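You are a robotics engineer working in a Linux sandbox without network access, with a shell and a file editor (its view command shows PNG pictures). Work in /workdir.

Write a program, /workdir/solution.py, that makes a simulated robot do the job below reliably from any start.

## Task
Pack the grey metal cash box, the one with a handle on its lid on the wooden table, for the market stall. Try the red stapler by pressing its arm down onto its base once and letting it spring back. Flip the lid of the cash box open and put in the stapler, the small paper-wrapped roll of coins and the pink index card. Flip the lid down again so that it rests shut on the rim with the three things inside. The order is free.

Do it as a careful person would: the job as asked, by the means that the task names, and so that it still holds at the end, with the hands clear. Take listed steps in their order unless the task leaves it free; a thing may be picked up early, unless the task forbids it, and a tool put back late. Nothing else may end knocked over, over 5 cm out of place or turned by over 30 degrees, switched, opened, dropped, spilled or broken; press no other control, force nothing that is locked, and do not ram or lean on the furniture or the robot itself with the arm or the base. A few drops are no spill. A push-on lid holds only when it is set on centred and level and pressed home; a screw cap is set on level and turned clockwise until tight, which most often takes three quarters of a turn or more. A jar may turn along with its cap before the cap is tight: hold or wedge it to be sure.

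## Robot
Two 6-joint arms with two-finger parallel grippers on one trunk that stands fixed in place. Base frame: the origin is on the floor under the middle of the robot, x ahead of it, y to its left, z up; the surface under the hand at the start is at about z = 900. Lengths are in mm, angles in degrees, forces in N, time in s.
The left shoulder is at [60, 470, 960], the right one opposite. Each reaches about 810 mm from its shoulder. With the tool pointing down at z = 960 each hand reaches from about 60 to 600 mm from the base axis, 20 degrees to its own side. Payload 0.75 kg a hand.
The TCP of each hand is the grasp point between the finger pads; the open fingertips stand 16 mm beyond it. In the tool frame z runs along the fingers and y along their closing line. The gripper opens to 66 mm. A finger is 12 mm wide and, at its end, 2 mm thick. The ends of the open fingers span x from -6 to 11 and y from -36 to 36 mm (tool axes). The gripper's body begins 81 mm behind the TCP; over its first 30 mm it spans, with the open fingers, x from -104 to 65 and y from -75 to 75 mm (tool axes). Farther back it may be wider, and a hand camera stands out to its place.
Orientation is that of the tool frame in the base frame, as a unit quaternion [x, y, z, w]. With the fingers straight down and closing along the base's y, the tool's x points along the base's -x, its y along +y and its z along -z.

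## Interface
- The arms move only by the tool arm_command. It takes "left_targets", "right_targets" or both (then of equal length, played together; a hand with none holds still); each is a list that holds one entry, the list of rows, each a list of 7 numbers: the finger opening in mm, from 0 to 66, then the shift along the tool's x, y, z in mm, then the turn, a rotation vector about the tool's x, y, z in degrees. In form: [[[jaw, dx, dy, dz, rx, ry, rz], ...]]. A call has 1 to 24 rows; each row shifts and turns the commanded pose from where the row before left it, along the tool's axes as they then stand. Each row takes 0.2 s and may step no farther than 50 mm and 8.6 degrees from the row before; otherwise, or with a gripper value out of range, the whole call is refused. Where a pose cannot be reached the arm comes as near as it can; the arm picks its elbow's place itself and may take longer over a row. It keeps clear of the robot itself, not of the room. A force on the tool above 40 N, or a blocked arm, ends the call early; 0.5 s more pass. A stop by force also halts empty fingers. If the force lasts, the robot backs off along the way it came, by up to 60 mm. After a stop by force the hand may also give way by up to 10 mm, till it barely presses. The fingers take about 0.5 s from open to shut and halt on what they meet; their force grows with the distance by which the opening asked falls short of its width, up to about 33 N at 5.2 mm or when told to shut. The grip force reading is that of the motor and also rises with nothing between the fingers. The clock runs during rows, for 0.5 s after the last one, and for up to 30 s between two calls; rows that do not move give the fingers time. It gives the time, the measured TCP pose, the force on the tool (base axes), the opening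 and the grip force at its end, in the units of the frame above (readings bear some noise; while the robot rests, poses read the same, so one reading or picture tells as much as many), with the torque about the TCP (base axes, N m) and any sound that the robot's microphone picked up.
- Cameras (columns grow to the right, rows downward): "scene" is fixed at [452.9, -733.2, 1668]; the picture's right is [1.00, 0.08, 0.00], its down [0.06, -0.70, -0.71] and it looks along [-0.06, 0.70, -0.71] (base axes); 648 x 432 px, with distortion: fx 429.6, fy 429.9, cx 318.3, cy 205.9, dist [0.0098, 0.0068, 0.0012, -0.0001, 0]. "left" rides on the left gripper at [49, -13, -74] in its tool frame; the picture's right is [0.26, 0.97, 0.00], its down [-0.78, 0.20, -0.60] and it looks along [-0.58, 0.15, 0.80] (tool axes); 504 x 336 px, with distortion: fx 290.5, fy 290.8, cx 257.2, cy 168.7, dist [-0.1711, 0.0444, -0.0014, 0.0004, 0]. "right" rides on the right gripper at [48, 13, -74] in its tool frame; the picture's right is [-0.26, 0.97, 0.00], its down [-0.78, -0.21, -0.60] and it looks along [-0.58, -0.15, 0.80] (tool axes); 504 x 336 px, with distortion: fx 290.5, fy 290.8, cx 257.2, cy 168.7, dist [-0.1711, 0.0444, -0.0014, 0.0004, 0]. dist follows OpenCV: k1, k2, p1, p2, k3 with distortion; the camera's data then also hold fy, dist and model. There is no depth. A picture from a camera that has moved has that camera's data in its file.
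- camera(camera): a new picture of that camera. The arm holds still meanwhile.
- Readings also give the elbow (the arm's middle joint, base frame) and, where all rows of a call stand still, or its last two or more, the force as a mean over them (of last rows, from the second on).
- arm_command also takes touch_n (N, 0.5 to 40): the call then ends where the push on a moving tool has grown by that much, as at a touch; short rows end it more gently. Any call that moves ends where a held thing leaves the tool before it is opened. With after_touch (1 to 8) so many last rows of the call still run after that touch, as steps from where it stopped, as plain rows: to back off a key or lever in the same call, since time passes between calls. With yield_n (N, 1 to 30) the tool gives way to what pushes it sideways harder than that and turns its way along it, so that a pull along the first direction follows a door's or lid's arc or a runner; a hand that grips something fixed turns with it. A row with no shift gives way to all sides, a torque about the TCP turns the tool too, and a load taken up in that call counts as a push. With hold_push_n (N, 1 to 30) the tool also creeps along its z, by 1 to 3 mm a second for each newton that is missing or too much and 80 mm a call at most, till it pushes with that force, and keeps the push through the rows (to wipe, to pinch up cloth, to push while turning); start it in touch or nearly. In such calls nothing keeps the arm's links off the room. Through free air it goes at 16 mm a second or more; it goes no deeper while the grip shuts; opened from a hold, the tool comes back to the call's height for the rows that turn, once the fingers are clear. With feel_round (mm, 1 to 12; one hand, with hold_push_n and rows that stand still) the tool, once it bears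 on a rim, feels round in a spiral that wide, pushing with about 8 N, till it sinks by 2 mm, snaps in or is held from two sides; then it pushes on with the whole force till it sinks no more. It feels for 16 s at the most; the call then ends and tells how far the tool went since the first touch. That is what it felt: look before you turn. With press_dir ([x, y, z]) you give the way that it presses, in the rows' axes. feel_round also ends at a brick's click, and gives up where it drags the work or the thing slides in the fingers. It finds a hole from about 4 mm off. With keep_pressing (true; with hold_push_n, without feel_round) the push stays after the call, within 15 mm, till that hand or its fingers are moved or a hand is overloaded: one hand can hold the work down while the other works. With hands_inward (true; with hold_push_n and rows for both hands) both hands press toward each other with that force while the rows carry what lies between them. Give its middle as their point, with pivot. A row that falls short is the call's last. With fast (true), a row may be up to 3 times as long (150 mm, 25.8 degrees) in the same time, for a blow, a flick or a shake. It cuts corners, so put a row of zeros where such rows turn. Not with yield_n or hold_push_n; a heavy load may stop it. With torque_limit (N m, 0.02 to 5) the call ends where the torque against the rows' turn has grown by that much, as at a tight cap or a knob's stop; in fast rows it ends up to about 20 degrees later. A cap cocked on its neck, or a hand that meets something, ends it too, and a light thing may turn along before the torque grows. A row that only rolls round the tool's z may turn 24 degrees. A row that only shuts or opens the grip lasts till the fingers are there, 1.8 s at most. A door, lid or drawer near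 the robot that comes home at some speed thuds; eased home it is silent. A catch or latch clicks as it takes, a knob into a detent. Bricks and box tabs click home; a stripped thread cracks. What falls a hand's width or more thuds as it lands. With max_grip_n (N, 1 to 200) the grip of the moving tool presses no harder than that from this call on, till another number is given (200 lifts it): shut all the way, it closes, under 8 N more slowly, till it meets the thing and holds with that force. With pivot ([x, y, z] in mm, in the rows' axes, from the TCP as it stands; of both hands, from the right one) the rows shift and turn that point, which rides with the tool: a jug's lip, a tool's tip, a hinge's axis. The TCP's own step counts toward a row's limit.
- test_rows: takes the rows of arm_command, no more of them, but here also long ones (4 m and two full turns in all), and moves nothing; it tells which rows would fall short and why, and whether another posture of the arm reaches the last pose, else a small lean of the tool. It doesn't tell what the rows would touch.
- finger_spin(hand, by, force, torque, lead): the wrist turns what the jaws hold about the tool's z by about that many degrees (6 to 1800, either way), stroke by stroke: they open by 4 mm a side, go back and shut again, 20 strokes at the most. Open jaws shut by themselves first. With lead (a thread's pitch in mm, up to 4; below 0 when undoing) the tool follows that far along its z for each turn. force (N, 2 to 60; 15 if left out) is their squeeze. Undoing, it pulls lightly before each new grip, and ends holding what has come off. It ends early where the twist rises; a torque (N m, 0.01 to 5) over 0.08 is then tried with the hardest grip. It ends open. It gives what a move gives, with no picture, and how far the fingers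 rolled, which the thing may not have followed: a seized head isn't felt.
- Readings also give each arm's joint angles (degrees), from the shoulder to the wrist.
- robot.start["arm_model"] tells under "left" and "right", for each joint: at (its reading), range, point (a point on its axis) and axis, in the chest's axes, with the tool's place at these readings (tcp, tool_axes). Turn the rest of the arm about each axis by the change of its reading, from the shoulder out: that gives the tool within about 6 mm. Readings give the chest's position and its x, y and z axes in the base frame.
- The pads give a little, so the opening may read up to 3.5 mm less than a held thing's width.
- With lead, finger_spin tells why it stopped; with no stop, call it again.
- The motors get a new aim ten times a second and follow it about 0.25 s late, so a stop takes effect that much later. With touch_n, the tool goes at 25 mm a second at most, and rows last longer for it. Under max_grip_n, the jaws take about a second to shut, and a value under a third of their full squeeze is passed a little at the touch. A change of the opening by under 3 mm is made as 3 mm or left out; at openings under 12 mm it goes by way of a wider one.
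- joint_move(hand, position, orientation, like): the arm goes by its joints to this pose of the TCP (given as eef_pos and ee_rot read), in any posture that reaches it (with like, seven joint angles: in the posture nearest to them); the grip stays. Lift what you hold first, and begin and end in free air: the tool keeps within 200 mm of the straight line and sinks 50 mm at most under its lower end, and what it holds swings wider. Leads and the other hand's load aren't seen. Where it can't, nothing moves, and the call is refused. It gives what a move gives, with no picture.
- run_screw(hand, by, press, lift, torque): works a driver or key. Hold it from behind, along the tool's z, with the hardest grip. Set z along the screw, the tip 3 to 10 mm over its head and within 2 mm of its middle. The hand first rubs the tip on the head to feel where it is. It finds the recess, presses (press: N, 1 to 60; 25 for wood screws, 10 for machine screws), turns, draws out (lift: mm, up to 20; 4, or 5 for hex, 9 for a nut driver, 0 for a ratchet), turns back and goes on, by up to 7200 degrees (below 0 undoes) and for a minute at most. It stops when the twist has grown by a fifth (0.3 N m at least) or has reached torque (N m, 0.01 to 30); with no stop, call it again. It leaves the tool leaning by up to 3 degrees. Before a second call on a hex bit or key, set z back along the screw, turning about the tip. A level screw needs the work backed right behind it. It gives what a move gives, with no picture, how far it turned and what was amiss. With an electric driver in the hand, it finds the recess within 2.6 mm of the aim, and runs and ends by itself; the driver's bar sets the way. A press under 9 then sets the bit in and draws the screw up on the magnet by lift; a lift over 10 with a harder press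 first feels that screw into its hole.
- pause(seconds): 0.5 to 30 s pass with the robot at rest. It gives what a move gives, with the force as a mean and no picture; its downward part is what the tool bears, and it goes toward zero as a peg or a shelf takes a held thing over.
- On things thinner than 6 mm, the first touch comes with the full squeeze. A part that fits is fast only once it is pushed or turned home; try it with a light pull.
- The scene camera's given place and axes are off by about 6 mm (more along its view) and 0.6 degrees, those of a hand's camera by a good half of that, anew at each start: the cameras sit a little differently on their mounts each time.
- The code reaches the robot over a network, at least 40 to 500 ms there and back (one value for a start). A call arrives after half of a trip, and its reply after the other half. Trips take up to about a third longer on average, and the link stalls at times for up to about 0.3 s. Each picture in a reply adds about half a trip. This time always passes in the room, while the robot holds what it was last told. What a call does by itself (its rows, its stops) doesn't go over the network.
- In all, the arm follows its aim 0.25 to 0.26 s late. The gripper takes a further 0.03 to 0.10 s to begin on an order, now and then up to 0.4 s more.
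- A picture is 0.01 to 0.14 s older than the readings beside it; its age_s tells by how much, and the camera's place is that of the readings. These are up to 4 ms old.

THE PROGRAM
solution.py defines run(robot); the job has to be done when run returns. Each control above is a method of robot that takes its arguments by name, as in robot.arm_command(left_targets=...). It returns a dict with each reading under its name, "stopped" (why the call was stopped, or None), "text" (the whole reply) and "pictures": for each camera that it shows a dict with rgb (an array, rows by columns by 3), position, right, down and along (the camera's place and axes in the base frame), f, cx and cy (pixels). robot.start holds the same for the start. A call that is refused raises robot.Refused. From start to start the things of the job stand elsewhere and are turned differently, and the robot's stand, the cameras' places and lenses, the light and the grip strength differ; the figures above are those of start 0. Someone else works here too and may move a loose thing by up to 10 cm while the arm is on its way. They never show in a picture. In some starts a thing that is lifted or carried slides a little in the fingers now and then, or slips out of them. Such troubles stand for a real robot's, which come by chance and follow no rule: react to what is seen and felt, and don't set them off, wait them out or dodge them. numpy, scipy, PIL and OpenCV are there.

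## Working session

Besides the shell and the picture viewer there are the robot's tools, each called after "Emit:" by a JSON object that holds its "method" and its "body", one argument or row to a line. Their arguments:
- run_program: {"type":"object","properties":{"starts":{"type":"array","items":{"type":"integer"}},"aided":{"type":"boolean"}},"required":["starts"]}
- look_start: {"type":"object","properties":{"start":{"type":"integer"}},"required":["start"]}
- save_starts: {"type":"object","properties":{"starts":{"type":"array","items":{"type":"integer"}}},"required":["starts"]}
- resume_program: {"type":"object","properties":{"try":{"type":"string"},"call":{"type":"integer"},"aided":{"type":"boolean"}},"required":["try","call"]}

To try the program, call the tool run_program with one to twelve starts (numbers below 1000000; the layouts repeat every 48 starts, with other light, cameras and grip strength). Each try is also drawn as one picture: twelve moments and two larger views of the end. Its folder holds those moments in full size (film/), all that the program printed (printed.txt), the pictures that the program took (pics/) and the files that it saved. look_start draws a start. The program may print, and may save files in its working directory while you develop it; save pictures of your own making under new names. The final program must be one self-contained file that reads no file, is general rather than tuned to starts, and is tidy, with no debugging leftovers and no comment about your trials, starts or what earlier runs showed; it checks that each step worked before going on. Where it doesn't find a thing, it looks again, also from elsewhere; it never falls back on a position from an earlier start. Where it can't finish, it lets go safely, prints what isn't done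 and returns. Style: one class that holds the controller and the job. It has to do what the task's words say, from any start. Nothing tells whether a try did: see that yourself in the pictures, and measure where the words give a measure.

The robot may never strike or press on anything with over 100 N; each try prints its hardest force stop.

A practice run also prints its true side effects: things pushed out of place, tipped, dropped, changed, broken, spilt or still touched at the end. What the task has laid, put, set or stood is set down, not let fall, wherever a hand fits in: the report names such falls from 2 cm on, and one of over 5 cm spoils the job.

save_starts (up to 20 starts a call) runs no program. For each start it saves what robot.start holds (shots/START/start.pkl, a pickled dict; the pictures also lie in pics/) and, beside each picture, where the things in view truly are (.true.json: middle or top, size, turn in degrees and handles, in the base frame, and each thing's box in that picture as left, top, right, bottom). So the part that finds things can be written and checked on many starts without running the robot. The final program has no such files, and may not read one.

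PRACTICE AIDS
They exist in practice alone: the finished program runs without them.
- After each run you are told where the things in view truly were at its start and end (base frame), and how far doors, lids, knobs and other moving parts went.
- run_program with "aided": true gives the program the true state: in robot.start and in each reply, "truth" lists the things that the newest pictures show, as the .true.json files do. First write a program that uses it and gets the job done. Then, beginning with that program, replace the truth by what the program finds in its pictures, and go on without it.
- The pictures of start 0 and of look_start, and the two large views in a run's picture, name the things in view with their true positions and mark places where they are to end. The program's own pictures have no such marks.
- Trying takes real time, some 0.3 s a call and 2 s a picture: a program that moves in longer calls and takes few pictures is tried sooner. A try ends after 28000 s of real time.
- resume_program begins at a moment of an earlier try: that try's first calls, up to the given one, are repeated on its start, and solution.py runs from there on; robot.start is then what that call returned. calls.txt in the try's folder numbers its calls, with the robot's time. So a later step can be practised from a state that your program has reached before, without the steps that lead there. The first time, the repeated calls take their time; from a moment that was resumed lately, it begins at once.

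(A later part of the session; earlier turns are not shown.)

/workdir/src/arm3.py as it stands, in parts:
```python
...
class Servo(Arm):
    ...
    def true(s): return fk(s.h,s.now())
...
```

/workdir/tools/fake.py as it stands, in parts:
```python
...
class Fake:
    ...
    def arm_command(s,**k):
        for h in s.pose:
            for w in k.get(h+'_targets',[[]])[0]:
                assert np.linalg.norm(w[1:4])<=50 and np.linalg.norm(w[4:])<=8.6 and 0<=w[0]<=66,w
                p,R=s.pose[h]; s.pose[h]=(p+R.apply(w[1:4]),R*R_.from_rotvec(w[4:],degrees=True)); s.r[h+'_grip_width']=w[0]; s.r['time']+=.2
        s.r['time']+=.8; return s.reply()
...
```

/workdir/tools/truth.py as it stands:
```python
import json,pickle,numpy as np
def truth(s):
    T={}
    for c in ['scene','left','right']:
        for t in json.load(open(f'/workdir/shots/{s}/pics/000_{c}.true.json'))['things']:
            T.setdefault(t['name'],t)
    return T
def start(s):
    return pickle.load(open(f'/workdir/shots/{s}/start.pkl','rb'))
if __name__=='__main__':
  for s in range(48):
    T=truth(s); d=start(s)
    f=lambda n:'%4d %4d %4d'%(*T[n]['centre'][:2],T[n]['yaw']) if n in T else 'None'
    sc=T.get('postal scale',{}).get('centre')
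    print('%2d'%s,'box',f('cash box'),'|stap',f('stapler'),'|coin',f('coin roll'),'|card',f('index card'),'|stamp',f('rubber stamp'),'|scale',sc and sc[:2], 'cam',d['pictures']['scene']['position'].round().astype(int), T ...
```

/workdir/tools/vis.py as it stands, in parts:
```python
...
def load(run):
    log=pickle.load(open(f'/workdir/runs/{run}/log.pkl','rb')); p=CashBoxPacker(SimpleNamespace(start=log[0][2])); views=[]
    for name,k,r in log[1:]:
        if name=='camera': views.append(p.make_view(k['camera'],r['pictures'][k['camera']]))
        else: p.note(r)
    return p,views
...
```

```bash
cd /workdir; ls shots/0 shots/0/pics; python3 -c "
import json
d=json.load(open('shots/0/pics/000_scene.true.json'))
for t in (d if isinstance(d,list) else d.get('things',d)): print(t)
"; python3 tools/truth.py | head -60
```

```text
shots/0:
pics
start.pkl

shots/0/pics:
000_left.json
000_left.png
000_left.true.json
000_right.json
000_right.png
000_right.true.json
000_scene.json
000_scene.png
000_scene.true.json
{'name': 'stapler arm', 'centre': [383.0, -23.0, 941.0], 'handles': [[348.0, 0.0, 956.0]], 'moves': 'turns', 'axis': [-0.54, -0.84, 0.0], 'pivot': [432.0, -54.0, 924.0], 'now': -0.0, 'shut_open': [0.0, 9.0], 'box': [287, 192, 339, 230]}
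{'name': 'cash box lid', 'centre': [549.0, -227.0, 976.0], 'handles': [[545.0, -142.0, 960.0]], 'moves': 'turns', 'axis': [1.0, 0.05, 0.0], 'pivot': [553.0, -315.0, 954.0], 'now': -0.0, 'shut_open': [0.0, 105.0], 'box': [322, 244, 458, 323]}
{'name': 'stapler', 'centre': [382.0, -22.0, 916.0], 'size': [150.0, 38.0, 32.0], 'yaw': -33.0, 'tilt': 0, 'foot_top_z': [900.0, 932.0], 'box': [285, 205, 339, 239]}
{'name': 'cash box', 'centre': [549.0, -229.0, 926.0], 'size': [250.0, 168.0, 53.0], 'yaw': -177.0, 'tilt': 0, 'foot_top_z': [900.0, 953.0], 'box': [322, 318, 457, 334]}
{'name': 'coin roll', 'centre': [319.0, -398.0, 912.0], 'size': [70.0, 27.0, 25.0], 'yaw': -97.0, 'tilt': 0, 'foot_top_z': [900.0, 925.0], 'box': [246, 346, 271, 390]}
{'name': 'index card', 'centre': [384.0, 185.0, 901.0], 'size': [127.0, 76.0, 2.0], 'yaw': 127.0, 'tilt': 0, 'foot_top_z': [900.0, 902.0], 'box': [296, 151, 343, 185]}
{'name': 'rubber stamp', 'centre': [350.0, -480.0, 939.0], 'size': [62.0, 32.0, 78.0], 'yaw': 90.0, 'tilt': 0, 'foot_top_z': [900.0, 978.0], 'handles': [[350.0, -480.0, 961.0]], 'box': [255, 395, 280, 435]}
{'name': 'postal scale', 'centre': [420.0, -710.0, 909.0], 'size': [170.0, 220.0, 18.0], 'yaw': -90.0, 'tilt': 0, 'foot_top_z': [900.0, 918.0]}
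{'name': 'postal scale tare button', 'centre': [334.0, -765.0, 919.0], 'handles': [[334.0, -765.0, 921.0]], 'moves': 'slides', 'axis': [0.0, 0.0, -1.0], 'now': -0.0, 'shut_open': [0.0, 2.0]}
{'name': 'badge press ram', 'centre': [705.0, -410.0, 1046.0], 'moves': 'slides', 'axis': [0.0, 0.0, -1.0], 'now': -0.0, 'shut_open': [0.0, 75.0], 'box': [478, 314, 529, 382]}
 0 box  549 -229 -177 |stap  382  -22  -33 |coin  319 -398  -97 |card  384  185  127 |stamp  350 -480   90 |scale [420.0, -710.0] cam [ 453 -733 1668] [250.0, 168.0, 53.0] 900.0
 1 box  492  -13  172 |stap  350  147  163 |coin  417 -268  -51 |card  331  347  110 |stamp  350 -281   90 |scale [420.0, -610.0] cam [ 406 -580 1822] [250.0, 168.0, 53.0] 900.0
 2 box  534   53    3 |stap  435  232   -9 |coin  361    6   94 |card  442  423   43 |stamp  400 -217   90 |scale [470.0, -560.0] cam [ 675 -634 1793] [250.0, 168.0, 53.0] 900.0
 3 box  560  -80  -90 |stap  421   94   -3 |coin  449 -129  -90 |card  460  256   44 |stamp  400 -330   90 |scale [470.0, -560.0] cam [-146  530 1652] [250.0, 168.0, 53.0] 900.0
 4 box  591 -108 -162 |stap  412  144  143 |coin  365 -274  110 |card  352  322   11 |stamp  350 -380   90 |scale [420.0, -610.0] cam [  -5  527 1753] [250.0, 168.0, 53.0] 900.0
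 5 box  636 -202  -87 |stap  485   57  -95 |coin  410 -199  -99 |card  422  261   91 |stamp  450 -382   90 |scale [520.0, -710.0] cam [ 352 -705 1721] [250.0, 168.0, 53.0] 900.0
 6 box  561  -69   -4 |stap  398  117  156 |coin  387 -292  -80 |card  402  276 -113 |stamp  400 -380   90 |scale [470.0, -610.0] cam [-142 -544 1617] [250.0, 168.0, 53.0] 900.0
 7 box  620 -119   -3 |stap  422  -54   89 |coin  384 -240  168 |card  395  235  -39 |stamp  400 -430   90 |scale [470.0, -660.0] cam [ 752 -574 1786] [250.0, 168.0, 53.0] 900.0
 8 box  553 -199   82 |stap  387   21 -119 |coin  392 -288  108 |card  400  140    0 |stamp  400 -430   90 |scale [470.0, -660.0] cam [ 202  543 1836] [250.0, 168.0, 53.0] 900.0
 9 box  594 -108  170 |stap  367   33  -87 |coin  347 -165  142 |card  392  183   -6 |stamp  350 -380   90 |scale [420.0, -610.0] cam [  78 -446 1850] [250.0, 168.0, 53.0] 900.0
10 box  569 -138    5 |stap  340  -29  -45 |coin  399 -308   81 |card  375  219   46 |stamp  350 -380   90 |scale [420.0, -610.0] cam [ 696 -735 1574] [250.0, 168.0, 53.0] 900.0
11 box  547 -167  -86 |stap  395  -26   96 |coin  354 -207  -99 |card  409  217  117 |stamp  400 -430   90 |scale [470.0, -660.0] cam [-353 -644 1916] [250.0, 168.0, 53.0] 900.0
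12 box  492 -119   90 |stap  352   99  132 |coin  357 -175  151 |card  383  277 -164 |stamp  350 -380   90 |scale [420.0, -710.0] cam [ -30 -644 1651] [250.0, 168.0, 53.0] 900.0
13 box  522 -211   79 |stap  469   67 -116 |coin  389 -213   90 |card  398  215  147 |stamp  400 -430   90 |scale [470.0, -660.0] cam [ 649 -742 1594] [250.0, 168.0, 53.0] 900.0
14 box  590 -195  180 |stap  449    4 -153 |coin  465 -320   10 |card  412  176    7 |stamp  400 -430   90 |scale [470.0, -660.0] cam [ 746 -538 1811] [250.0, 168.0, 53.0] 900.0
15 box  499 -247  -88 |stap  409   58 -154 |coin  357 -110  -44 |card  353  213  164 |stamp  350 -384   90 |scale [420.0, -710.0] cam [ 255 -857 2038] [250.0, 168.0, 53.0] 900.0
16 box  573 -196 -174 |stap  331  -24  -80 |coin  331 -316   98 |card  388  156  101 |stamp  350 -478   90 |scale [420.0, -810.0] cam [ 514 -758 1618] [250.0, 168.0, 53.0] 900.0
17 box  459   56   14 |stap  453  243  -20 |coin  427 -137   17 |card  417  398   22 |stamp  400 -217   90 |scale [470.0, -560.0] cam [ 651  518 1865] [250.0, 168.0, 53.0] 900.0
18 box  439   65   91 |stap  345  272   39 |coin  422 -157  136 |card  355  416 -171 |stamp  350 -212   90 |scale [420.0, -560.0] cam [ 302 -568 1888] [250.0, 168.0, 53.0] 900.0
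19 box  533 -168   95 |stap  377  114  166 |coin  374 -149 -136 |card  343  278    6 |stamp  350 -380   90 |scale [420.0, -610.0] cam [ 573 -724 1634] [250.0, 168.0, 53.0] 900.0
20 box  503  -76  -62 |stap  386  203  -10 |coin  321 -112   48 |card  355  314  157 |stamp  350 -274   90 |scale [420.0, -610.0] cam [ 517 -786 1557] [250.0, 168.0, 53.0] 900.0
21 box  556 -213 -176 |stap  389   -8   27 |coin  311 -271 -106 |card  340  125   77 |stamp  350 -481   90 |scale [420.0, -810.0] cam [-185 -415 1698] [250.0, 168.0, 53.0] 900.0
22 box  607 -278  173 |stap  367 -148  -70 |coin  358 -332  -96 |card  349   98    6 |stamp  350 -576   90 |scale None cam [ 558 -460 1848] [250.0, 168.0, 53.0] 900.0
23 box  603 -232  175 |stap  360 -134  -20 |coin  383 -332   73 |card  379  188  -91 |stamp  350 -480   90 |scale None cam [ 474 -585 1749] [250.0, 168.0, 53.0] 900.0
24 box  490  -78   -3 |stap  434  117  138 |coin  410 -239   27 |card  437  279  164 |stamp  400 -330   90 |scale [470.0, -560.0] cam [ 824  618 1651] [250.0, 168.0, 53.0] 900.0
25 box  628 -207   78 |stap  508   29   -5 |coin  466 -213   85 |card  502  160  -74 |stamp  450 -468   90 |scale None cam [ 123 -536 1806] [250.0, 168.0, 53.0] 900.0
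26 box  626 -173  -87 |stap  433   73  -76 |coin  479 -249   69 |card  525  286   93 |stamp  450 -380   90 |scale [520.0, -610.0] cam [ 397 -649 1788] [250.0, 168.0, 53.0] 900.0
27 box  577 -101  -77 |stap  403   33  -63 |coin  366 -122 -144 |card  445  198  -48 |stamp  400 -331   90 |scale [470.0, -660.0] cam [ -99 -445 1746] [250.0, 168.0, 53.0] 900.0
28 box  538  -70   12 |stap  470  134    0 |coin  497 -265   48 |card  462  225   10 |stamp  400 -316   90 |scale [470.0, -660.0] cam [ 106  510 1822] [250.0, 168.0, 53.0] 900.0
29 box  534 -126  -90 |stap  391  168  143 |coin  354  -83   95 |card  421  334 -126 |stamp  400 -271   90 |scale [470.0, -610.0] cam [-121 -580 1630] [250.0, 168.0, 53.0] 900.0
30 box  473 -134 -179 |stap  447   32   28 |coin  482 -281  157 |card  409  234  160 |stamp  400 -430   90 |scale [470.0, -660.0] cam [ 726 -625 1694] [250.0, 168.0, 53.0] 900.0
31 box  522 -134   91 |stap  352  -29 -128 |coin  316 -183 -151 |card  361  319 -148 |stamp  350 -380   90 |scale [420.0, -610.0] cam [ 206 -572 1810] [250.0, 168.0, 53.0] 900.0
32 box  547  -50   11 |stap  363  146  -10 |coin  392 -229  111 |card  407  305  -34 |stamp  350 -330   90 |scale [420.0, -560.0] cam [ 222 -575 1812] [250.0, 168.0, 53.0] 900.0
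33 box  593  -90   12 |stap  359    6   83 |coin  377 -124   76 |card  369  224 -117 |stamp  350 -364   90 |scale [420.0, -710.0] cam [ -92 -559 1651] [250.0, 168.0, 53.0] 900.0
34 box  523  -71   -4 |stap  323   39   70 |coin  321 -229 -159 |card  385  282   49 |stamp  350 -380   90 |scale [420.0, -610.0] cam [ -84  561 1688] [250.0, 168.0, 53.0] 900.0
35 box  626 -189    1 |stap  438  -10  -34 |coin  431 -183   49 |card  441  111  -12 |stamp  400 -424   90 |scale [470.0, -760.0] cam [ 649 -623 1787] [250.0, 168.0, 53.0] 900.0
36 box  400  -36  -20 |stap  381  167  153 |coin  422 -263 -140 |card  379  309   47 |stamp  350 -273   90 |scale [420.0, -610.0] cam [-224 -906 1803] [250.0, 168.0, 53.0] 900.0
37 box  545 -130   91 |stap  350   45  109 |coin  327 -241   23 |card  337  275   59 |stamp  350 -380   90 |scale [420.0, -610.0] cam [-128 -480 1720] [250.0, 168.0, 53.0] 900.0
38 box  561 -111  -16 |stap  364  107  -15 |coin  324 -178    6 |card  376  238  133 |stamp  350 -386   90 |scale [420.0, -710.0] cam [  -7 -598 1692] [250.0, 168.0, 53.0] 900.0
39 box  519   54 -171 |stap  485  223    1 |coin  494 -145 -127 |card  445  318  -27 |stamp  450 -235   90 |scale [520.0, -560.0] cam [ 579  532 1858] [250.0, 168.0, 53.0] 900.0
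40 box  505  -60  -90 |stap  374  111  -87 |coin  358  -24    2 |card  416  378  125 |stamp  350 -270   90 |scale [420.0, -610.0] cam [  25  680 1692] [250.0, 168.0, 53.0] 900.0
41 box  527  -86   92 |stap  396  196   -7 |coin  334  -13   47 |card  356  324 -121 |stamp  350 -272   90 |scale [420.0, -610.0] cam [-169  431 1727] [250.0, 168.0, 53.0] 900.0
42 box  471   20  175 |stap  358  213  -14 |coin  388 -133  147 |card  411  386  -19 |stamp  350 -280   90 |scale [420.0, -610.0] cam [ 341 -581 1887] [250.0, 168.0, 53.0] 900.0
43 box  527 -130  -94 |stap  358   64  100 |coin  328 -144  -51 |card  355  237  -39 |stamp  350 -377   90 |scale [420.0, -710.0] cam [-242  675 1999] [250.0, 168.0, 53.0] 900.0
44 box  642 -208  -95 |stap  491  132  -51 |coin  484 -138   84 |card  508  272   88 |stamp  450 -382   90 |scale [520.0, -710.0] cam [ 350 -641 1796] [250.0, 168.0, 53.0] 900.0
45 box  615 -111   18 |stap  363   39  135 |coin  332 -297 -140 |card  407  243   20 |stamp  350 -377   90 |scale [420.0, -710.0] cam [ 595 -783 1586] [250.0, 168.0, 53.0] 900.0
46 box  560   -4 -157 |stap  420  172    0 |coin  370 -171  -71 |card  418  277 -127 |stamp  350 -278   90 |scale [420.0, -610.0] cam [-130  388 1751] [250.0, 168.0, 53.0] 900.0
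47 box  602 -211  174 |stap  330  -49   79 |coin  372 -366  -36 |card  356  181  149 |stamp  350 -480   90 |scale None cam [ 538 -710 2127] [250.0, 168.0, 53.0] 900.0
```

```bash
cd /workdir; for s in 8 13 34 10; do echo == $s; cat runs/015_start$s/printed.txt | head -8; tail -n 16 runs/015_start$s/trace.txt; done
```

```text
== 8
lift_by_handle right [ 2.2 57.7  0.4]
call 30
4:-0,0.0,1/0 8:-0,0.0,1/0 12:-0,0.0,1/0 16:0,0.1,1/0 20:1,0.1,1/0 24:1,0.1,1/0 28:2,0.2,3/1 32:4,0.2,4/1 36:7,0.2,7/1 40:9,0.2,10/1 44:11,0.2,12/2 48:14,0.2,15/2
28  glide r p [ 554.5 -213.4  994.1] e [-0.3  1.6  4.2] F [6 0 8] el79 w 25.9 lid -0.0 arm -0.0 cas[553,-199,927,82,0]  
29  glide r p [ 555.3 -213.1  994.1] e [0.5 1.9 7.2] F [ 6  0 10] el79 w 25.9 lid -0.0 arm -0.0 cas[553,-199,927,82,0]  
29 sink r p [ 555.3 -213.1  994.1] e [0.5 1.9 7.2] F [ 6  0 10] el79 w 25.9 lid -0.0 arm -0.0 cas[553,-199,927,82,0]  
30 set_jaw r p [ 555.7 -213.2  994.1] e [0.9 1.8 7.2] F [ 4 -2  9] el79 w 7.7 lid -0.0 arm -0.0 cas[552,-199,927,82,0]  
31 glide r p [ 555.8 -213.2  994. ] e [ 0.1  0.  -4.1] F [ 4  0 -8] el79 w 7.7 lid 0.0 arm -0.0 cas[552,-199,927,82,0]  
32 glide r p [ 555.8 -213.2  994. ] e [ 0.1  0.  -8.1] F [ -4  -3 -13] el79 w 7.7 lid 0.0 arm -0.0 cas[552,-199,927,82,0]  
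33 glide r p [ 555.9 -213.2  994. ] e [  0.2   0.  -12.1] F [ -5   0 -16] el79 w 7.7 lid 0.0 arm -0.0 cas[552,-199,927,82,0]  
34 glide r p [ 555.7 -213.2  994.3] e [ -0.    0.  -15.8] F [ -7   0 -19] el79 w 7.7 lid 0.1 arm -0.0 cas[552,-199,927,82,0]  
35 glide r p [ 555.8 -213.2  994.9] e [  0.   -0.1 -19.2] F [ -6   0 -20] el78 w 7.7 lid 0.1 arm -0.0 cas[551,-200,927,82,0]  
36 glide r p [ 555.  -213.4  995.2] e [ -0.8  -0.3 -22.9] F [ -2   1 -22] el78 w 7.7 lid 0.1 arm -0.0 cas[551,-200,927,82,0]  
37 glide r p [ 554.6 -213.6  996.3] e [ -1.1  -0.4 -25.8] F [ -2   1 -23] el78 w 7.7 lid 0.2 arm -0.0 cas[550,-200,929,82,1]  
38 glide r p [ 554.7 -213.5  998. ] e [ -1.   -0.3 -28.1] F [  0   1 -22] el77 w 7.7 lid 0.2 arm -0.0 cas[550,-200,930,82,1]  
39 glide r p [ 556.1 -213.4 1001. ] e [  0.4  -0.2 -29.1] F [  3   1 -22] el77 w 7.7 lid 0.2 arm -0.0 cas[551,-200,933,82,1]  
40 glide r p [ 556.3 -213.2 1003.5] e [  0.6  -0.  -30.6] F [  2   2 -24] el76 w 7.7 lid 0.2 arm -0.0 cas[551,-200,936,82,1]  
41 glide r p [ 557.  -213.6 1005.6] e [  1.2  -0.4 -32.5] F [  3   1 -24] el76 w 7.7 lid 0.2 arm -0.0 cas[551,-200,938,81,2]  
42 glide r p [ 557.5 -213.2 1008.5] e [  1.8  -0.  -33.6] F [  4   2 -24] el75 w 7.7 lid 0.2 arm -0.0 cas[552,-200,941,82,2]  
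== 13
lift_by_handle right [ 1.4 21.   0.7]
call 34
4:1,0.2,1/0 8:4,0.2,4/0 12:7,0.2,7/0 16:11,0.2,12/0 20:15,0.2,15/1 24:18,0.2,18/1 28:24,0.2,24/0 32:27,0.2,27/1 36:33,0.2,33/0 40:37,0.2,37/0 44:40,0.2,40/0 48:46,0.2,46/0
32  glide r p [ 519.7 -212.6  998.2] e [-0.1  0.5  3.9] F [13  4 18] el67 w 26.2 lid -0.0 arm -0.0 cas[522,-211,927,79,0]  
33  glide r p [ 519.7 -212.7  998.2] e [-0.   0.4  6.9] F [11  2 21] el68 w 26.6 lid -0.0 arm -0.0 cas[522,-211,927,79,0]  
33 sink r p [ 519.7 -212.7  998.2] e [-0.   0.4  6.9] F [11  2 21] el68 w 26.6 lid -0.0 arm -0.0 cas[522,-211,927,79,0]  
34 set_jaw r p [ 520.  -212.2  998.2] e [0.3 1.  6.9] F [12  3 20] el68 w 7.6 lid -0.0 arm -0.0 cas[521,-211,927,79,0]  
35 glide r p [ 517.4 -213.6  999.2] e [-2.6 -1.4 -3. ] F [-18  -8 -19] el68 w 7.6 lid 0.2 arm -0.0 cas[519,-213,927,79,0]  
36 glide r p [ 516.7 -214.1 1002.1] e [-3.3 -1.9 -4.1] F [-18  -9 -21] el67 w 7.6 lid 0.2 arm -0.0 cas[518,-213,930,79,0]  
37 glide r p [ 516.8 -214.  1005.2] e [-3.2 -1.8 -5. ] F [-17  -8 -21] el67 w 7.6 lid 0.2 arm -0.0 cas[518,-213,933,79,0]  
38 glide r p [ 517.1 -213.8 1009.7] e [-2.9 -1.6 -4.5] F [-19  -9 -21] el66 w 7.6 lid 0.2 arm -0.0 cas[518,-213,938,79,0]  
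39 glide r p [ 516.5 -213.9 1012.8] e [-3.5 -1.8 -5.4] F [-18  -8 -21] el65 w 7.6 lid 0.2 arm -0.0 cas[518,-213,941,79,1]  
40 glide r p [ 516.6 -214.1 1016.3] e [-3.5 -2.  -5.9] F [-16  -8 -21] el65 w 7.6 lid 0.2 arm -0.0 cas[518,-213,944,79,1]  
41 glide r p [ 516.8 -213.7 1021.8] e [-3.2 -1.6 -4.4] F [-18  -8 -21] el64 w 7.6 lid 0.2 arm -0.0 cas[518,-213,950,79,0]  
42 glide r p [ 516.8 -213.6 1025.2] e [-3.2 -1.5 -5. ] F [-17  -8 -22] el63 w 7.6 lid 0.2 arm -0.0 cas[518,-213,953,79,1]  
43 glide r p [ 517.  -213.7 1031.3] e [-3.  -1.6 -2.9] F [-20  -9 -22] el62 w 7.6 lid 0.2 arm -0.0 cas[518,-213,959,79,0]  
44 glide r p [ 517.1 -213.6 1035.6] e [-2.9 -1.4 -2.6] F [-20  -8 -22] el61 w 7.6 lid 0.2 arm -0.0 cas[518,-213,963,79,0]  
45 glide r p [ 516.7 -213.6 1038.6] e [-3.3 -1.4 -3.6] F [-20  -9 -23] el61 w 7.6 lid 0.2 arm -0.0 cas[518,-213,966,79,0]  
46 glide r p [ 516.3 -213.7 1043.8] e [-3.7 -1.5 -2.3] F [-20  -9 -22] el59 w 7.6 lid 0.2 arm -0.0 cas[518,-213,972,79,0]  
== 34
lift_by_lip right [ 0.4  0.3 24.2 -6.   5.   0.8]
call 27
4:4,-0.0,1/0 8:6,0.0,1/0 12:6,0.0,1/0 16:7,0.1,1/0 20:9,0.1,1/1 24:12,0.1,3/2 28:16,0.1,4/3 32:22,0.1,7/5 36:38,-0.0,1/0 40:41,-0.0,1/0 44:46,-0.0,1/0 48:49,-0.0,1/0
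21 approach cash box err [ 0.5 -5.9  0.7]
22 set_jaw r p [ 494.3 -214.4  999.7] e [-0.1  0.7 -1.9] F [ 9  4 -5] el95 w 56.1 lid -0.0 arm -0.0 cas[523,-71,926,-4,0]  
23 glide r p [ 497.2 -177.4  985.8] e [-0.3  0.9  0.2] F [-14  -5   2] el93 w 56.1 lid -0.0 arm -0.0 cas[523,-71,926,-4,0]  
27 glide r p [ 497.7 -163.   979.6] e [-0.6  0.7  0.5] F [-13  -6   1] el92 w 56.1 lid -0.0 arm -0.0 cas[523,-71,926,-4,0]  
28 glide r p [ 498.9 -163.   983.5] e [ 1.2  0.  -0.1] F [-1 -2 -9] el92 w 56.3 lid -0.0 arm -0.0 cas[523,-71,927,-4,0]  
29 glide r p [ 498.9 -162.8  985.5] e [ 1.2  0.3 -2.1] F [  0  -1 -10] el92 w 56.3 lid 0.0 arm -0.0 cas[523,-71,927,-4,0]  
30 glide r p [ 498.9 -162.6  985.8] e [ 1.1  0.4 -5.8] F [  4   1 -13] el91 w 56.5 lid 0.0 arm -0.0 cas[523,-71,927,-4,0]  
31 glide r p [ 498.9 -162.8  986.4] e [ 1.1  0.3 -9.2] F [  0   1 -14] el91 w 56.7 lid 0.1 arm -0.0 cas[523,-71,927,-4,0]  
32 glide r p [ 498.9 -162.6  988.6] e [  1.2   0.5 -11. ] F [  0   0 -15] el91 w 56.7 lid 0.1 arm -0.0 cas[523,-71,927,-4,1]  
33 glide r p [ 498.6 -162.7  991.9] e [  0.9   0.4 -11.7] F [  1   0 -15] el91 w 56.7 lid 0.1 arm -0.0 cas[523,-70,929,-4,2]  
34 glide r p [ 498.7 -162.9  996. ] e [  1.    0.1 -11.6] F [  2   0 -15] el90 w 56.7 lid 0.1 arm -0.0 cas[523,-70,930,-4,3]  
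35 glide r p [ 499.9 -162.5 1002. ] e [ 2.2  0.5 -9.6] F [  0   0 -13] el90 w 56.7 lid 0.1 arm -0.0 cas[523,-68,933,-4,5]  
36 glide r p [ 499.1 -161.2 1017.3] e [1.3 1.8 1.6] F [ 4  2 -7] el89 w 56.1 lid -0.0 arm -0.0 cas[523,-66,927,-4,0]  
37 glide r p [ 498.5 -161.5 1021. ] e [0.8 1.5 1.4] F [ 0  0 -9] el89 w 56.1 lid -0.0 arm -0.0 cas[523,-66,927,-4,0]  
38 glide r p [ 498.4 -161.3 1025.8] e [0.6 1.7 2.2] F [ 0  1 -8] el89 w 56.1 lid -0.0 arm -0.0 cas[523,-66,927,-4,0]  
39 glide r p [ 499.1 -161.2 1028.7] e [1.3 1.8 1.1] F [ 2  0 -8] el88 w 56.1 lid -0.0 arm -0.0 cas[523,-66,927,-4,0]  
== 10
lift_by_lip right [  0.5  -1.7  24.1 -11.8   5.    0.7]
call 24
4:1,-0.0,0/0 8:10,0.0,1/0 12:10,0.0,1/0 16:10,0.0,1/0 20:11,0.1,1/0 24:13,0.1,1/1 28:17,0.1,3/2 32:34,-0.0,1/0 36:40,-0.0,1/0 40:43,-0.0,1/0 44:48,-0.0,1/0 48:51,-0.0,1/0
20 approach cash box err [-0.1  0.   0.4]
21 set_jaw r p [ 561.4 -277.4  999.5] e [ 2.3  1.5 -2. ] F [-18   0   0] el70 w 56.1 lid -0.0 arm -0.0 cas[569,-138,926,5,0]  
22 glide r p [ 557.8 -242.3  984.3] e [-0.   0.  -1.3] F [ 6 -2  6] el71 w 56.1 lid -0.0 arm -0.0 cas[569,-138,926,5,0]  
24 glide r p [ 556.9 -228.6  975.8] e [-0.1 -0.9 -3.3] F [-1 -1  4] el72 w 56.1 lid -0.0 arm -0.0 cas[569,-138,926,5,0]  
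25 glide r p [ 557.7 -228.1  977. ] e [ 0.8  0.5 -2.8] F [-15  -2   0] el72 w 56.1 lid -0.0 arm -0.0 cas[569,-138,926,5,0]  
26 glide r p [ 557.6 -227.9  985.7] e [0.7 0.7 1.9] F [12  2 -7] el71 w 56.4 lid 0.0 arm -0.0 cas[569,-138,927,5,0]  
27 glide r p [ 557.5 -227.9  985.8] e [ 0.6  0.7 -2. ] F [  8   1 -10] el71 w 56.4 lid 0.0 arm -0.0 cas[569,-138,927,5,0]  
28 glide r p [ 557.4 -228.2  986.1] e [ 0.5  0.4 -5.7] F [  1   1 -12] el71 w 56.4 lid 0.0 arm -0.0 cas[569,-138,927,5,0]  
29 glide r p [ 557.5 -228.6  986.8] e [ 0.6  0.1 -9. ] F [ -1   0 -14] el71 w 56.7 lid 0.1 arm -0.0 cas[569,-138,927,5,0]  
30 glide r p [ 557.8 -228.7  988.9] e [  0.9  -0.  -10.9] F [ -1   1 -16] el70 w 56.7 lid 0.1 arm -0.0 cas[569,-138,927,5,1]  
31 glide r p [ 557.5 -228.6  993.2] e [  0.6   0.1 -10.6] F [  0   1 -15] el70 w 56.7 lid 0.1 arm -0.0 cas[569,-137,929,5,2]  
32 glide r p [ 558.2 -229.3 1010. ] e [ 1.3 -0.7  2.2] F [ 1  0 -8] el69 w 56.1 lid -0.0 arm -0.0 cas[569,-136,927,5,0]  
33 glide r p [ 557.6 -229.2 1015.5] e [ 0.7 -0.6  3.7] F [-3  0 -8] el69 w 56.1 lid -0.0 arm -0.0 cas[569,-136,927,5,0]  
34 glide r p [ 557.9 -228.5 1018.9] e [1.  0.1 3.1] F [-1  0 -9] el68 w 56.1 lid -0.0 arm -0.0 cas[569,-136,927,5,0]  
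35 glide r p [ 557.8 -228.5 1023.5] e [0.9 0.1 3.7] F [-2  1 -9] el68 w 56.1 lid -0.0 arm -0.0 cas[569,-136,927,5,0]  
36 glide r p [ 558.2 -228.7 1027.2] e [ 1.3 -0.1  3.4] F [-2  0 -8] el67 w 56.1 lid -0.0 arm -0.0 cas[569,-136,927,5,0]  
```

```bash
cd /workdir; for s in 8 13 22 16 34 10; do echo == $s; grep -n "call" runs/015_start$s/printed.txt | head -1; done; sed -n 28,38p runs/015_start13/calls.txt | cut -c1-200
cat > exp/j1.py <<'EOF'
import numpy as np
from scipy.spatial.transform import Rotation as R
np.set_printoptions(precision=1, suppress=True, linewidth=200)
def run(robot):
    s=robot.start; h='right'
    M=R.from_quat(s[h+'_ee_rot']).as_matrix(); z0=s[h+'_eef_pos'][2]
    def go(zs,**k):
        r=robot.arm_command(**{h+'_targets':[[[0.0]+(M.T@[0,0,z]).tolist()+[0,0,0] for z in zs]]},**k)
        T={t['name']:t for t in r['truth']}; b=T['cash box']
        print(zs,'dz %.0f'%(r[h+'_eef_pos'][2]-z0),'F',np.round(r[h+'_ft_force']),'w',r[h+'_grip_width'],'lid',T['cash box lid']['now'],b['centre'],b['yaw'],b['tilt'],r.get('heard',''),(r['stopped'] or '')[:80])
        return T['cash box lid']['now']>3 or r['stopped']
    go([8])
    for a in (30,50,75,100,140):
        if go([a,30-a,0],fast=True): break
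        go([-10,-10,-10,-10,-10]); go([10,10])
EOF
cp exp/j1.py solution.py
```

```text
== 8
2:call 30
== 13
2:call 34
== 22
2:call 35
== 16
2:call 30
== 34
2:call 27
== 10
2:call 24
28 68.7 s arm_command
29 70.0 s arm_command
30 71.4 s arm_command
31 72.8 s arm_command
32 74.2 s arm_command
33 75.6 s arm_command
34 77.0 s arm_command
35 78.4 s arm_command
36 79.8 s arm_command
37 81.1 s arm_command
38 82.5 s arm_command
```

Emit:
{"method": "resume_program", "body": {
  "try": "015_start13",
  "call": 34,
  "aided": true
}}

```text
start 13: the program ran to its end; ended at 88 s after 8 calls; force stops 0; side effects: cash box lid is still touched; picture: runs/016_start13/film.png
truly, at the start (base frame, mm): stapler arm middle [468.0, 66.0, 941.0], turned to -0.0 degrees (shut 0.0, open 9.0); cash box lid middle [524.0, -211.0, 976.0], turned to -0.0 degrees (shut 0.0, open 105.0); stapler middle [469.0, 67.0, 916.0], turned -116.0 degrees; cash box middle [522.0, -211.0, 926.0], turned 79.0 degrees; coin roll middle [389.0, -213.0, 912.0], turned 90.0 degrees; index card middle [398.0, 215.0, 901.0], turned 147.0 degrees; rubber stamp middle [400.0, -430.0, 939.0], turned 90.0 degrees; postal scale tare button middle [384.0, -715.0, 919.0], slid to -0.0 (shut 0.0, open 2.0); postal scale middle [470.0, -660.0, 909.0], turned -90.0 degrees; microwave door middle [56.0, -758.0, 1001.0], turned to 0.0 degrees (shut 0.0, open 100.0)
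truly, at the end (base frame, mm): cash box lid middle [525.0, -214.0, 986.0], turned to 6.5 degrees (shut 0.0, open 105.0); stapler middle [469.0, 67.0, 916.0], turned -116.0 degrees; cash box middle [526.0, -214.0, 927.0], turned 79.0 degrees; coin roll middle [389.0, -213.0, 912.0], turned 90.0 degrees; index card middle [398.0, 215.0, 901.0], turned 147.0 degrees; rubber stamp middle [400.0, -430.0, 939.0], turned 90.0 degrees; badge press ram middle [755.0, -360.0, 1046.0], slid to -0.0 (shut 0.0, open 75.0); badge press middle [800.0, -360.0, 995.0], turned -90.0 degrees
truly, parts that move: stapler arm turns from 0 (shut) to 9 (open) degrees: -0 at the start, -0 to -0 on the way, -0 at the end; cash box lid turns from 0 (shut) to 105 (open) degrees: -0 at the start, -0 to 6.6 on the way, 6.5 at the end; postal scale tare button slides from 0 (shut) to 2 (open) mm: -0 at the start, -0 to -0 on the way, -0 at the end; microwave door turns from 0 (shut) to 100 (open) degrees: 0 at the start, 0 to 0 on the way, 0 at the end; badge press ram slides from 0 (shut) to 75 (open) mm: -0 at the start, -0 to -0 on the way, -0 at the end
[8] dz 0 F [-14.  -7.  -4.] w 7.6 lid -0.0 [521.0, -211.0, 927.0] 79.0 0  
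[30, 0, 0] dz 10 F [-27. -12. -20.] w 7.6 lid 0.2 [517.0, -214.0, 935.0] 79.0 1  
[-10, -10, -10, -10, -10] dz -0 F [ 6. -1. 28.] w 8.0 lid -0.0 [520.0, -213.0, 927.0] 79.0 0  
[10, 10] dz 0 F [-20. -11.  -2.] w 8.0 lid -0.0 [520.0, -213.0, 927.0] 79.0 0  
[50, -20, 0] dz 11 F [ -8.  -3. -11.] w 7.6 lid 0.2 [520.0, -215.0, 937.0] 79.0 1  
[-10, -10, -10, -10, -10] dz 0 F [ 7. -2. 27.] w 8.0 lid -0.0 [521.0, -214.0, 927.0] 79.0 0  
[10, 10] dz 0 F [-18. -10.  -3.] w 8.0 lid -0.0 [521.0, -214.0, 927.0] 79.0 0  
[75, -45, 0] dz 11 F [22.  9.  5.] w 8.0 lid 6.6 [526.0, -214.0, 927.0] 79.0 0
```

Emit:
{"method": "resume_program", "body": {
  "try": "015_start8",
  "call": 30,
  "aided": true
}}

```text
start 8: the program ran to its end; ended at 73 s after 11 calls; force stops 0; side effects: cash box lid is still touched; picture: runs/017_start8/film.png
truly, at the start (base frame, mm): stapler arm middle [386.0, 20.0, 941.0], turned to -0.0 degrees (shut 0.0, open 9.0); cash box lid middle [555.0, -199.0, 976.0], turned to -0.0 degrees (shut 0.0, open 105.0); stapler middle [387.0, 21.0, 916.0], turned -119.0 degrees; cash box middle [553.0, -199.0, 926.0], turned 82.0 degrees; coin roll middle [392.0, -288.0, 912.0], turned 108.0 degrees; index card middle [400.0, 140.0, 901.0], turned 0.0 degrees; rubber stamp middle [400.0, -430.0, 939.0], turned 90.0 degrees; postal scale tare button middle [384.0, -715.0, 919.0], slid to -0.0 (shut 0.0, open 2.0); postal scale middle [470.0, -660.0, 909.0], turned -90.0 degrees; microwave door middle [56.0, -758.0, 1001.0], turned to 0.0 degrees (shut 0.0, open 100.0)
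truly, at the end (base frame, mm): stapler arm middle [386.0, 20.0, 941.0], turned to -0.0 degrees (shut 0.0, open 9.0); cash box lid middle [554.0, -200.0, 990.0], turned to 9.0 degrees (shut 0.0, open 105.0); stapler middle [387.0, 21.0, 916.0], turned -119.0 degrees; cash box middle [556.0, -200.0, 927.0], turned 83.0 degrees; coin roll middle [392.0, -288.0, 912.0], turned 108.0 degrees; index card middle [400.0, 140.0, 901.0], turned 0.0 degrees; badge press ram middle [755.0, -360.0, 1046.0], slid to -0.0 (shut 0.0, open 75.0); rubber stamp middle [400.0, -430.0, 939.0], turned 90.0 degrees; badge press middle [800.0, -360.0, 995.0], turned -90.0 degrees; badge press hand lever middle [841.0, -390.0, 1213.0], turned to -0.0 degrees (shut 0.0, open 85.0); binding punch middle [725.0, 150.0, 942.0], turned -90.0 degrees
truly, parts that move: stapler arm turns from 0 (shut) to 9 (open) degrees: -0 at the start, -0 to -0 on the way, -0 at the end; cash box lid turns from 0 (shut) to 105 (open) degrees: -0 at the start, -0 to 9 on the way, 9 at the end; postal scale tare button slides from 0 (shut) to 2 (open) mm: -0 at the start, -0 to -0 on the way, -0 at the end; microwave door turns from 0 (shut) to 100 (open) degrees: 0 at the start, 0 to 0 on the way, 0 at the end; badge press ram slides from 0 (shut) to 75 (open) mm: -0 at the start, -0 to -0 on the way, -0 at the end; badge press hand lever turns from 0 (shut) to 85 (open) degrees: -0 at the start, -0 to -0 on the way, -0 at the end
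[8] dz 0 F [-10.  -2.   2.] w 7.7 lid -0.0 [552.0, -199.0, 927.0] 82.0 0  
[30, 0, 0] dz 4 F [-23.  -4. -14.] w 7.7 lid 0.2 [549.0, -203.0, 930.0] 82.0 1  
[-10, -10, -10, -10, -10] dz -0 F [ 5. -7. 20.] w 7.7 lid -0.0 [550.0, -201.0, 927.0] 83.0 0  
[10, 10] dz 0 F [-12.  -3.   3.] w 7.7 lid -0.0 [550.0, -201.0, 927.0] 83.0 0  
[50, -20, 0] dz 6 F [ 5.  1. -7.] w 7.7 lid 0.2 [547.0, -204.0, 932.0] 83.0 2  
[-10, -10, -10, -10, -10] dz -0 F [ 3. -8. 20.] w 7.7 lid -0.0 [549.0, -202.0, 927.0] 82.0 0  
[10, 10] dz -0 F [-12.  -4.   2.] w 7.7 lid -0.0 [549.0, -202.0, 927.0] 82.0 0  
[75, -45, 0] dz 6 F [ 8.  0. -6.] w 7.7 lid 0.2 [546.0, -206.0, 932.0] 83.0 2  
[-10, -10, -10, -10, -10] dz 0 F [ 6. -7. 20.] w 7.7 lid -0.0 [549.0, -202.0, 927.0] 83.0 0  
[10, 10] dz 0 F [-12.  -4.   1.] w 7.7 lid -0.0 [549.0, -202.0, 927.0] 83.0 0  
[100, -70, 0] dz 14 F [13.  1.  0.] w 7.9 lid 9.0 [556.0, -200.0, 927.0] 83.0 0
```

Emit:
{"method": "resume_program", "body": {
  "try": "015_start22",
  "call": 35,
  "aided": true
}}

```text
start 22: the program ran to its end; ended at 106 s after 16 calls; force stops 2, the hardest at 40 N; side effects: cash box lid is still touched; picture: runs/018_start22/film.png
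truly, at the start (base frame, mm): stapler arm middle [367.0, -149.0, 941.0], turned to -0.0 degrees (shut 0.0, open 9.0); cash box lid middle [607.0, -276.0, 976.0], turned to -0.0 degrees (shut 0.0, open 105.0); stapler middle [367.0, -148.0, 916.0], turned -70.0 degrees; cash box middle [607.0, -278.0, 926.0], turned 173.0 degrees; coin roll middle [358.0, -332.0, 912.0], turned -96.0 degrees; index card middle [349.0, 98.0, 901.0], turned 6.0 degrees; rubber stamp middle [350.0, -576.0, 939.0], turned 90.0 degrees; bulb box middle [624.0, 735.0, 1005.0], turned -92.0 degrees
truly, at the end (base frame, mm): stapler arm middle [367.0, -149.0, 941.0], turned to -0.0 degrees (shut 0.0, open 9.0); cash box lid middle [614.0, -269.0, 987.0], turned to 0.1 degrees (shut 0.0, open 105.0); stapler middle [367.0, -148.0, 916.0], turned -70.0 degrees; cash box middle [611.0, -274.0, 938.0], turned 171.0 degrees; coin roll middle [358.0, -332.0, 912.0], turned -96.0 degrees; index card middle [349.0, 98.0, 901.0], turned 6.0 degrees; badge press middle [750.0, -506.0, 995.0], turned -90.0 degrees; binding punch middle [675.0, 4.0, 942.0], turned -90.0 degrees; binding punch punch lever middle [809.0, 4.0, 1138.0], turned to -0.0 degrees (shut 0.0, open 70.0); bulb box middle [624.0, 735.0, 1005.0], turned -92.0 degrees
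truly, parts that move: stapler arm turns from 0 (shut) to 9 (open) degrees: -0 at the start, -0 to -0 on the way, -0 at the end; cash box lid turns from 0 (shut) to 105 (open) degrees: -0 at the start, -0 to 0.1 on the way, 0.1 at the end; hand vacuum power button slides from 0 (shut) to 2 (open) mm: -0 at the start, -0 to -0 on the way, -0 at the end; badge press ram slides from 0 (shut) to 75 (open) mm: -0 at the start, -0 to -0 on the way, -0 at the end; badge press hand lever turns from 0 (shut) to 85 (open) degrees: -0 at the start, -0 to -0 on the way, -0 at the end; binding punch punch lever turns from 0 (shut) to 70 (open) degrees: -0 at the start, -0 to -0 on the way, -0 at the end
[8] dz 0 F [-13.  -6.  -2.] w 7.8 lid -0.0 [608.0, -278.0, 927.0] 173.0 0  
[30, 0, 0] dz 6 F [-28. -13. -20.] w 7.8 lid 0.1 [601.0, -279.0, 931.0] 172.0 1  
[-10, -10, -10, -10, -10] dz -0 F [ 2.  4. 25.] w 7.8 lid -0.0 [605.0, -277.0, 927.0] 172.0 0  
[10, 10] dz 0 F [-22.  -9.  -3.] w 7.8 lid -0.0 [605.0, -277.0, 927.0] 172.0 0  
[50, -20, 0] dz 11 F [ 4.  3. -3.] w 7.8 lid 0.1 [604.0, -276.0, 937.0] 172.0 1  
[-10, -10, -10, -10, -10] dz -0 F [ 1.  4. 25.] w 7.8 lid -0.0 [604.0, -275.0, 927.0] 172.0 0  
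[10, 10] dz 0 F [-22.  -7.  -4.] w 7.8 lid -0.0 [604.0, -275.0, 927.0] 172.0 0  
[75, -45, 0] dz 2 F [15.  6. -2.] w 7.8 lid 0.1 [604.0, -274.0, 928.0] 172.0 1  
[-10, -10, -10, -10, -10] dz -0 F [ 2.  4. 24.] w 7.8 lid -0.0 [604.0, -275.0, 927.0] 172.0 0  
[10, 10] dz 0 F [-19.  -6.  -5.] w 7.8 lid -0.0 [604.0, -275.0, 927.0] 172.0 0  
[100, -70, 0] dz 0 F [26. 13.  5.] w 7.8 lid -0.0 [605.0, -275.0, 927.0] 172.0 0  
[-10, -10, -10, -10, -10] dz -0 F [ 4.  5. 24.] w 7.8 lid -0.0 [605.0, -275.0, 927.0] 172.0 0  
[10, 10] dz 0 F [-20.  -7.  -5.] w 7.8 lid -0.0 [605.0, -275.0, 927.0] 172.0 0  
[140, -110, 0] dz 103 F [-15.  -6. -18.] w 7.7 lid 0.1 [603.0, -276.0, 1026.0] 171.0 2  
[-10, -10, -10, -10, -10] dz 35 F [-30. -13. -23.] w 7.8 lid 0.1 [613.0, -275.0, 960.0] 171.0 3  stopped in row 3 (right hand): the force on the tool passed its limit at 40 N (t
[10, 10] dz 14 F [26. 13. -2.] w 7.8 lid 0.1 [610.0, -274.0, 939.0] 171.0 5  stopped in row 2 (right hand): the force on the tool passed its limit at 40 N (t
```

Emit:
{"method": "resume_program", "body": {
  "try": "015_start16",
  "call": 30,
  "aided": true
}}

```text
start 16: the program ran to its end; ended at 83 s after 16 calls; force stops 2, the hardest at 41 N; side effects: cash box lid is still touched; picture: runs/019_start16/film.png
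truly, at the start (base frame, mm): stapler arm middle [331.0, -25.0, 941.0], turned to -0.0 degrees (shut 0.0, open 9.0); cash box lid middle [573.0, -194.0, 976.0], turned to -0.0 degrees (shut 0.0, open 105.0); stapler middle [331.0, -24.0, 916.0], turned -80.0 degrees; cash box middle [573.0, -196.0, 926.0], turned -174.0 degrees; coin roll middle [331.0, -316.0, 912.0], turned 98.0 degrees; index card middle [388.0, 156.0, 901.0], turned 101.0 degrees; rubber stamp middle [350.0, -478.0, 939.0], turned 90.0 degrees; badge press ram middle [705.0, -408.0, 1046.0], slid to -0.0 (shut 0.0, open 75.0); postal scale middle [420.0, -810.0, 909.0], turned -90.0 degrees
truly, at the end (base frame, mm): stapler arm middle [331.0, -25.0, 941.0], turned to -0.0 degrees (shut 0.0, open 9.0); cash box lid middle [575.0, -186.0, 1008.0], turned to 0.1 degrees (shut 0.0, open 105.0); stapler middle [331.0, -24.0, 916.0], turned -80.0 degrees; cash box middle [569.0, -192.0, 959.0], turned -171.0 degrees; coin roll middle [331.0, -316.0, 912.0], turned 98.0 degrees; index card middle [388.0, 156.0, 901.0], turned 101.0 degrees; badge press ram middle [705.0, -408.0, 1046.0], slid to -0.0 (shut 0.0, open 75.0); badge press middle [750.0, -408.0, 995.0], turned -90.0 degrees; binding punch middle [675.0, 102.0, 942.0], turned -90.0 degrees; badge press hand lever middle [791.0, -438.0, 1213.0], turned to -0.0 degrees (shut 0.0, open 85.0); binding punch punch lever middle [809.0, 102.0, 1138.0], turned to -0.0 degrees (shut 0.0, open 70.0)
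truly, parts that move: stapler arm turns from 0 (shut) to 9 (open) degrees: -0 at the start, -0 to -0 on the way, -0 at the end; cash box lid turns from 0 (shut) to 105 (open) degrees: -0 at the start, -0 to 0.1 on the way, 0.1 at the end; badge press ram slides from 0 (shut) to 75 (open) mm: -0 at the start, -0 to -0 on the way, -0 at the end; hand vacuum power button slides from 0 (shut) to 2 (open) mm: -0 at the start, -0 to -0 on the way, -0 at the end; badge press hand lever turns from 0 (shut) to 85 (open) degrees: -0 at the start, -0 to -0 on the way, -0 at the end; binding punch punch lever turns from 0 (shut) to 70 (open) degrees: -0 at the start, -0 to -0 on the way, -0 at the end
[8] dz 0 F [-15. -10.  -3.] w 7.8 lid -0.0 [573.0, -196.0, 927.0] -174.0 0  
[30, 0, 0] dz 4 F [-26. -17. -19.] w 7.8 lid 0.1 [567.0, -198.0, 929.0] -173.0 1  
[-10, -10, -10, -10, -10] dz -0 F [ 4.  5. 24.] w 7.8 lid -0.0 [570.0, -196.0, 927.0] -173.0 0  
[10, 10] dz 0 F [-14.  -9.  -2.] w 7.8 lid -0.0 [570.0, -196.0, 927.0] -173.0 0  
[50, -20, 0] dz 6 F [ 4.  3. -4.] w 7.8 lid 0.1 [569.0, -197.0, 932.0] -173.0 1  
[-10, -10, -10, -10, -10] dz -0 F [ 2.  4. 26.] w 7.8 lid -0.0 [571.0, -196.0, 927.0] -173.0 0  
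[10, 10] dz 0 F [-14.  -9.  -3.] w 7.8 lid -0.0 [571.0, -196.0, 927.0] -173.0 0  
[75, -45, 0] dz 4 F [12.  8. -3.] w 7.8 lid 0.1 [567.0, -196.0, 930.0] -173.0 2  
[-10, -10, -10, -10, -10] dz -0 F [ 1.  4. 25.] w 7.8 lid -0.0 [569.0, -196.0, 927.0] -173.0 0  
[10, 10] dz 0 F [-16. -10.  -4.] w 7.8 lid -0.0 [569.0, -196.0, 927.0] -173.0 0  
[100, -70, 0] dz 0 F [22. 15.  4.] w 7.8 lid -0.0 [571.0, -194.0, 927.0] -173.0 0  
[-10, -10, -10, -10, -10] dz -0 F [ 6.  5. 24.] w 7.8 lid -0.0 [571.0, -194.0, 927.0] -173.0 0  
[10, 10] dz 0 F [-12.  -9.  -4.] w 7.8 lid -0.0 [571.0, -194.0, 927.0] -173.0 0  
[140, -110, 0] dz 111 F [-11.  -7. -15.] w 7.8 lid 0.1 [573.0, -191.0, 1041.0] -171.0 0  
[-10, -10, -10, -10, -10] dz 47 F [ -7.  -6. -10.] w 7.8 lid 0.1 [572.0, -190.0, 973.0] -171.0 6  stopped in row 3 (right hand): the force on the tool passed its limit at 40 N (t
[10, 10] dz 34 F [10.  7. -3.] w 7.8 lid 0.1 [569.0, -192.0, 959.0] -171.0 8  stopped in row 2 (right hand): the force on the tool passed its limit at 41 N (t
```

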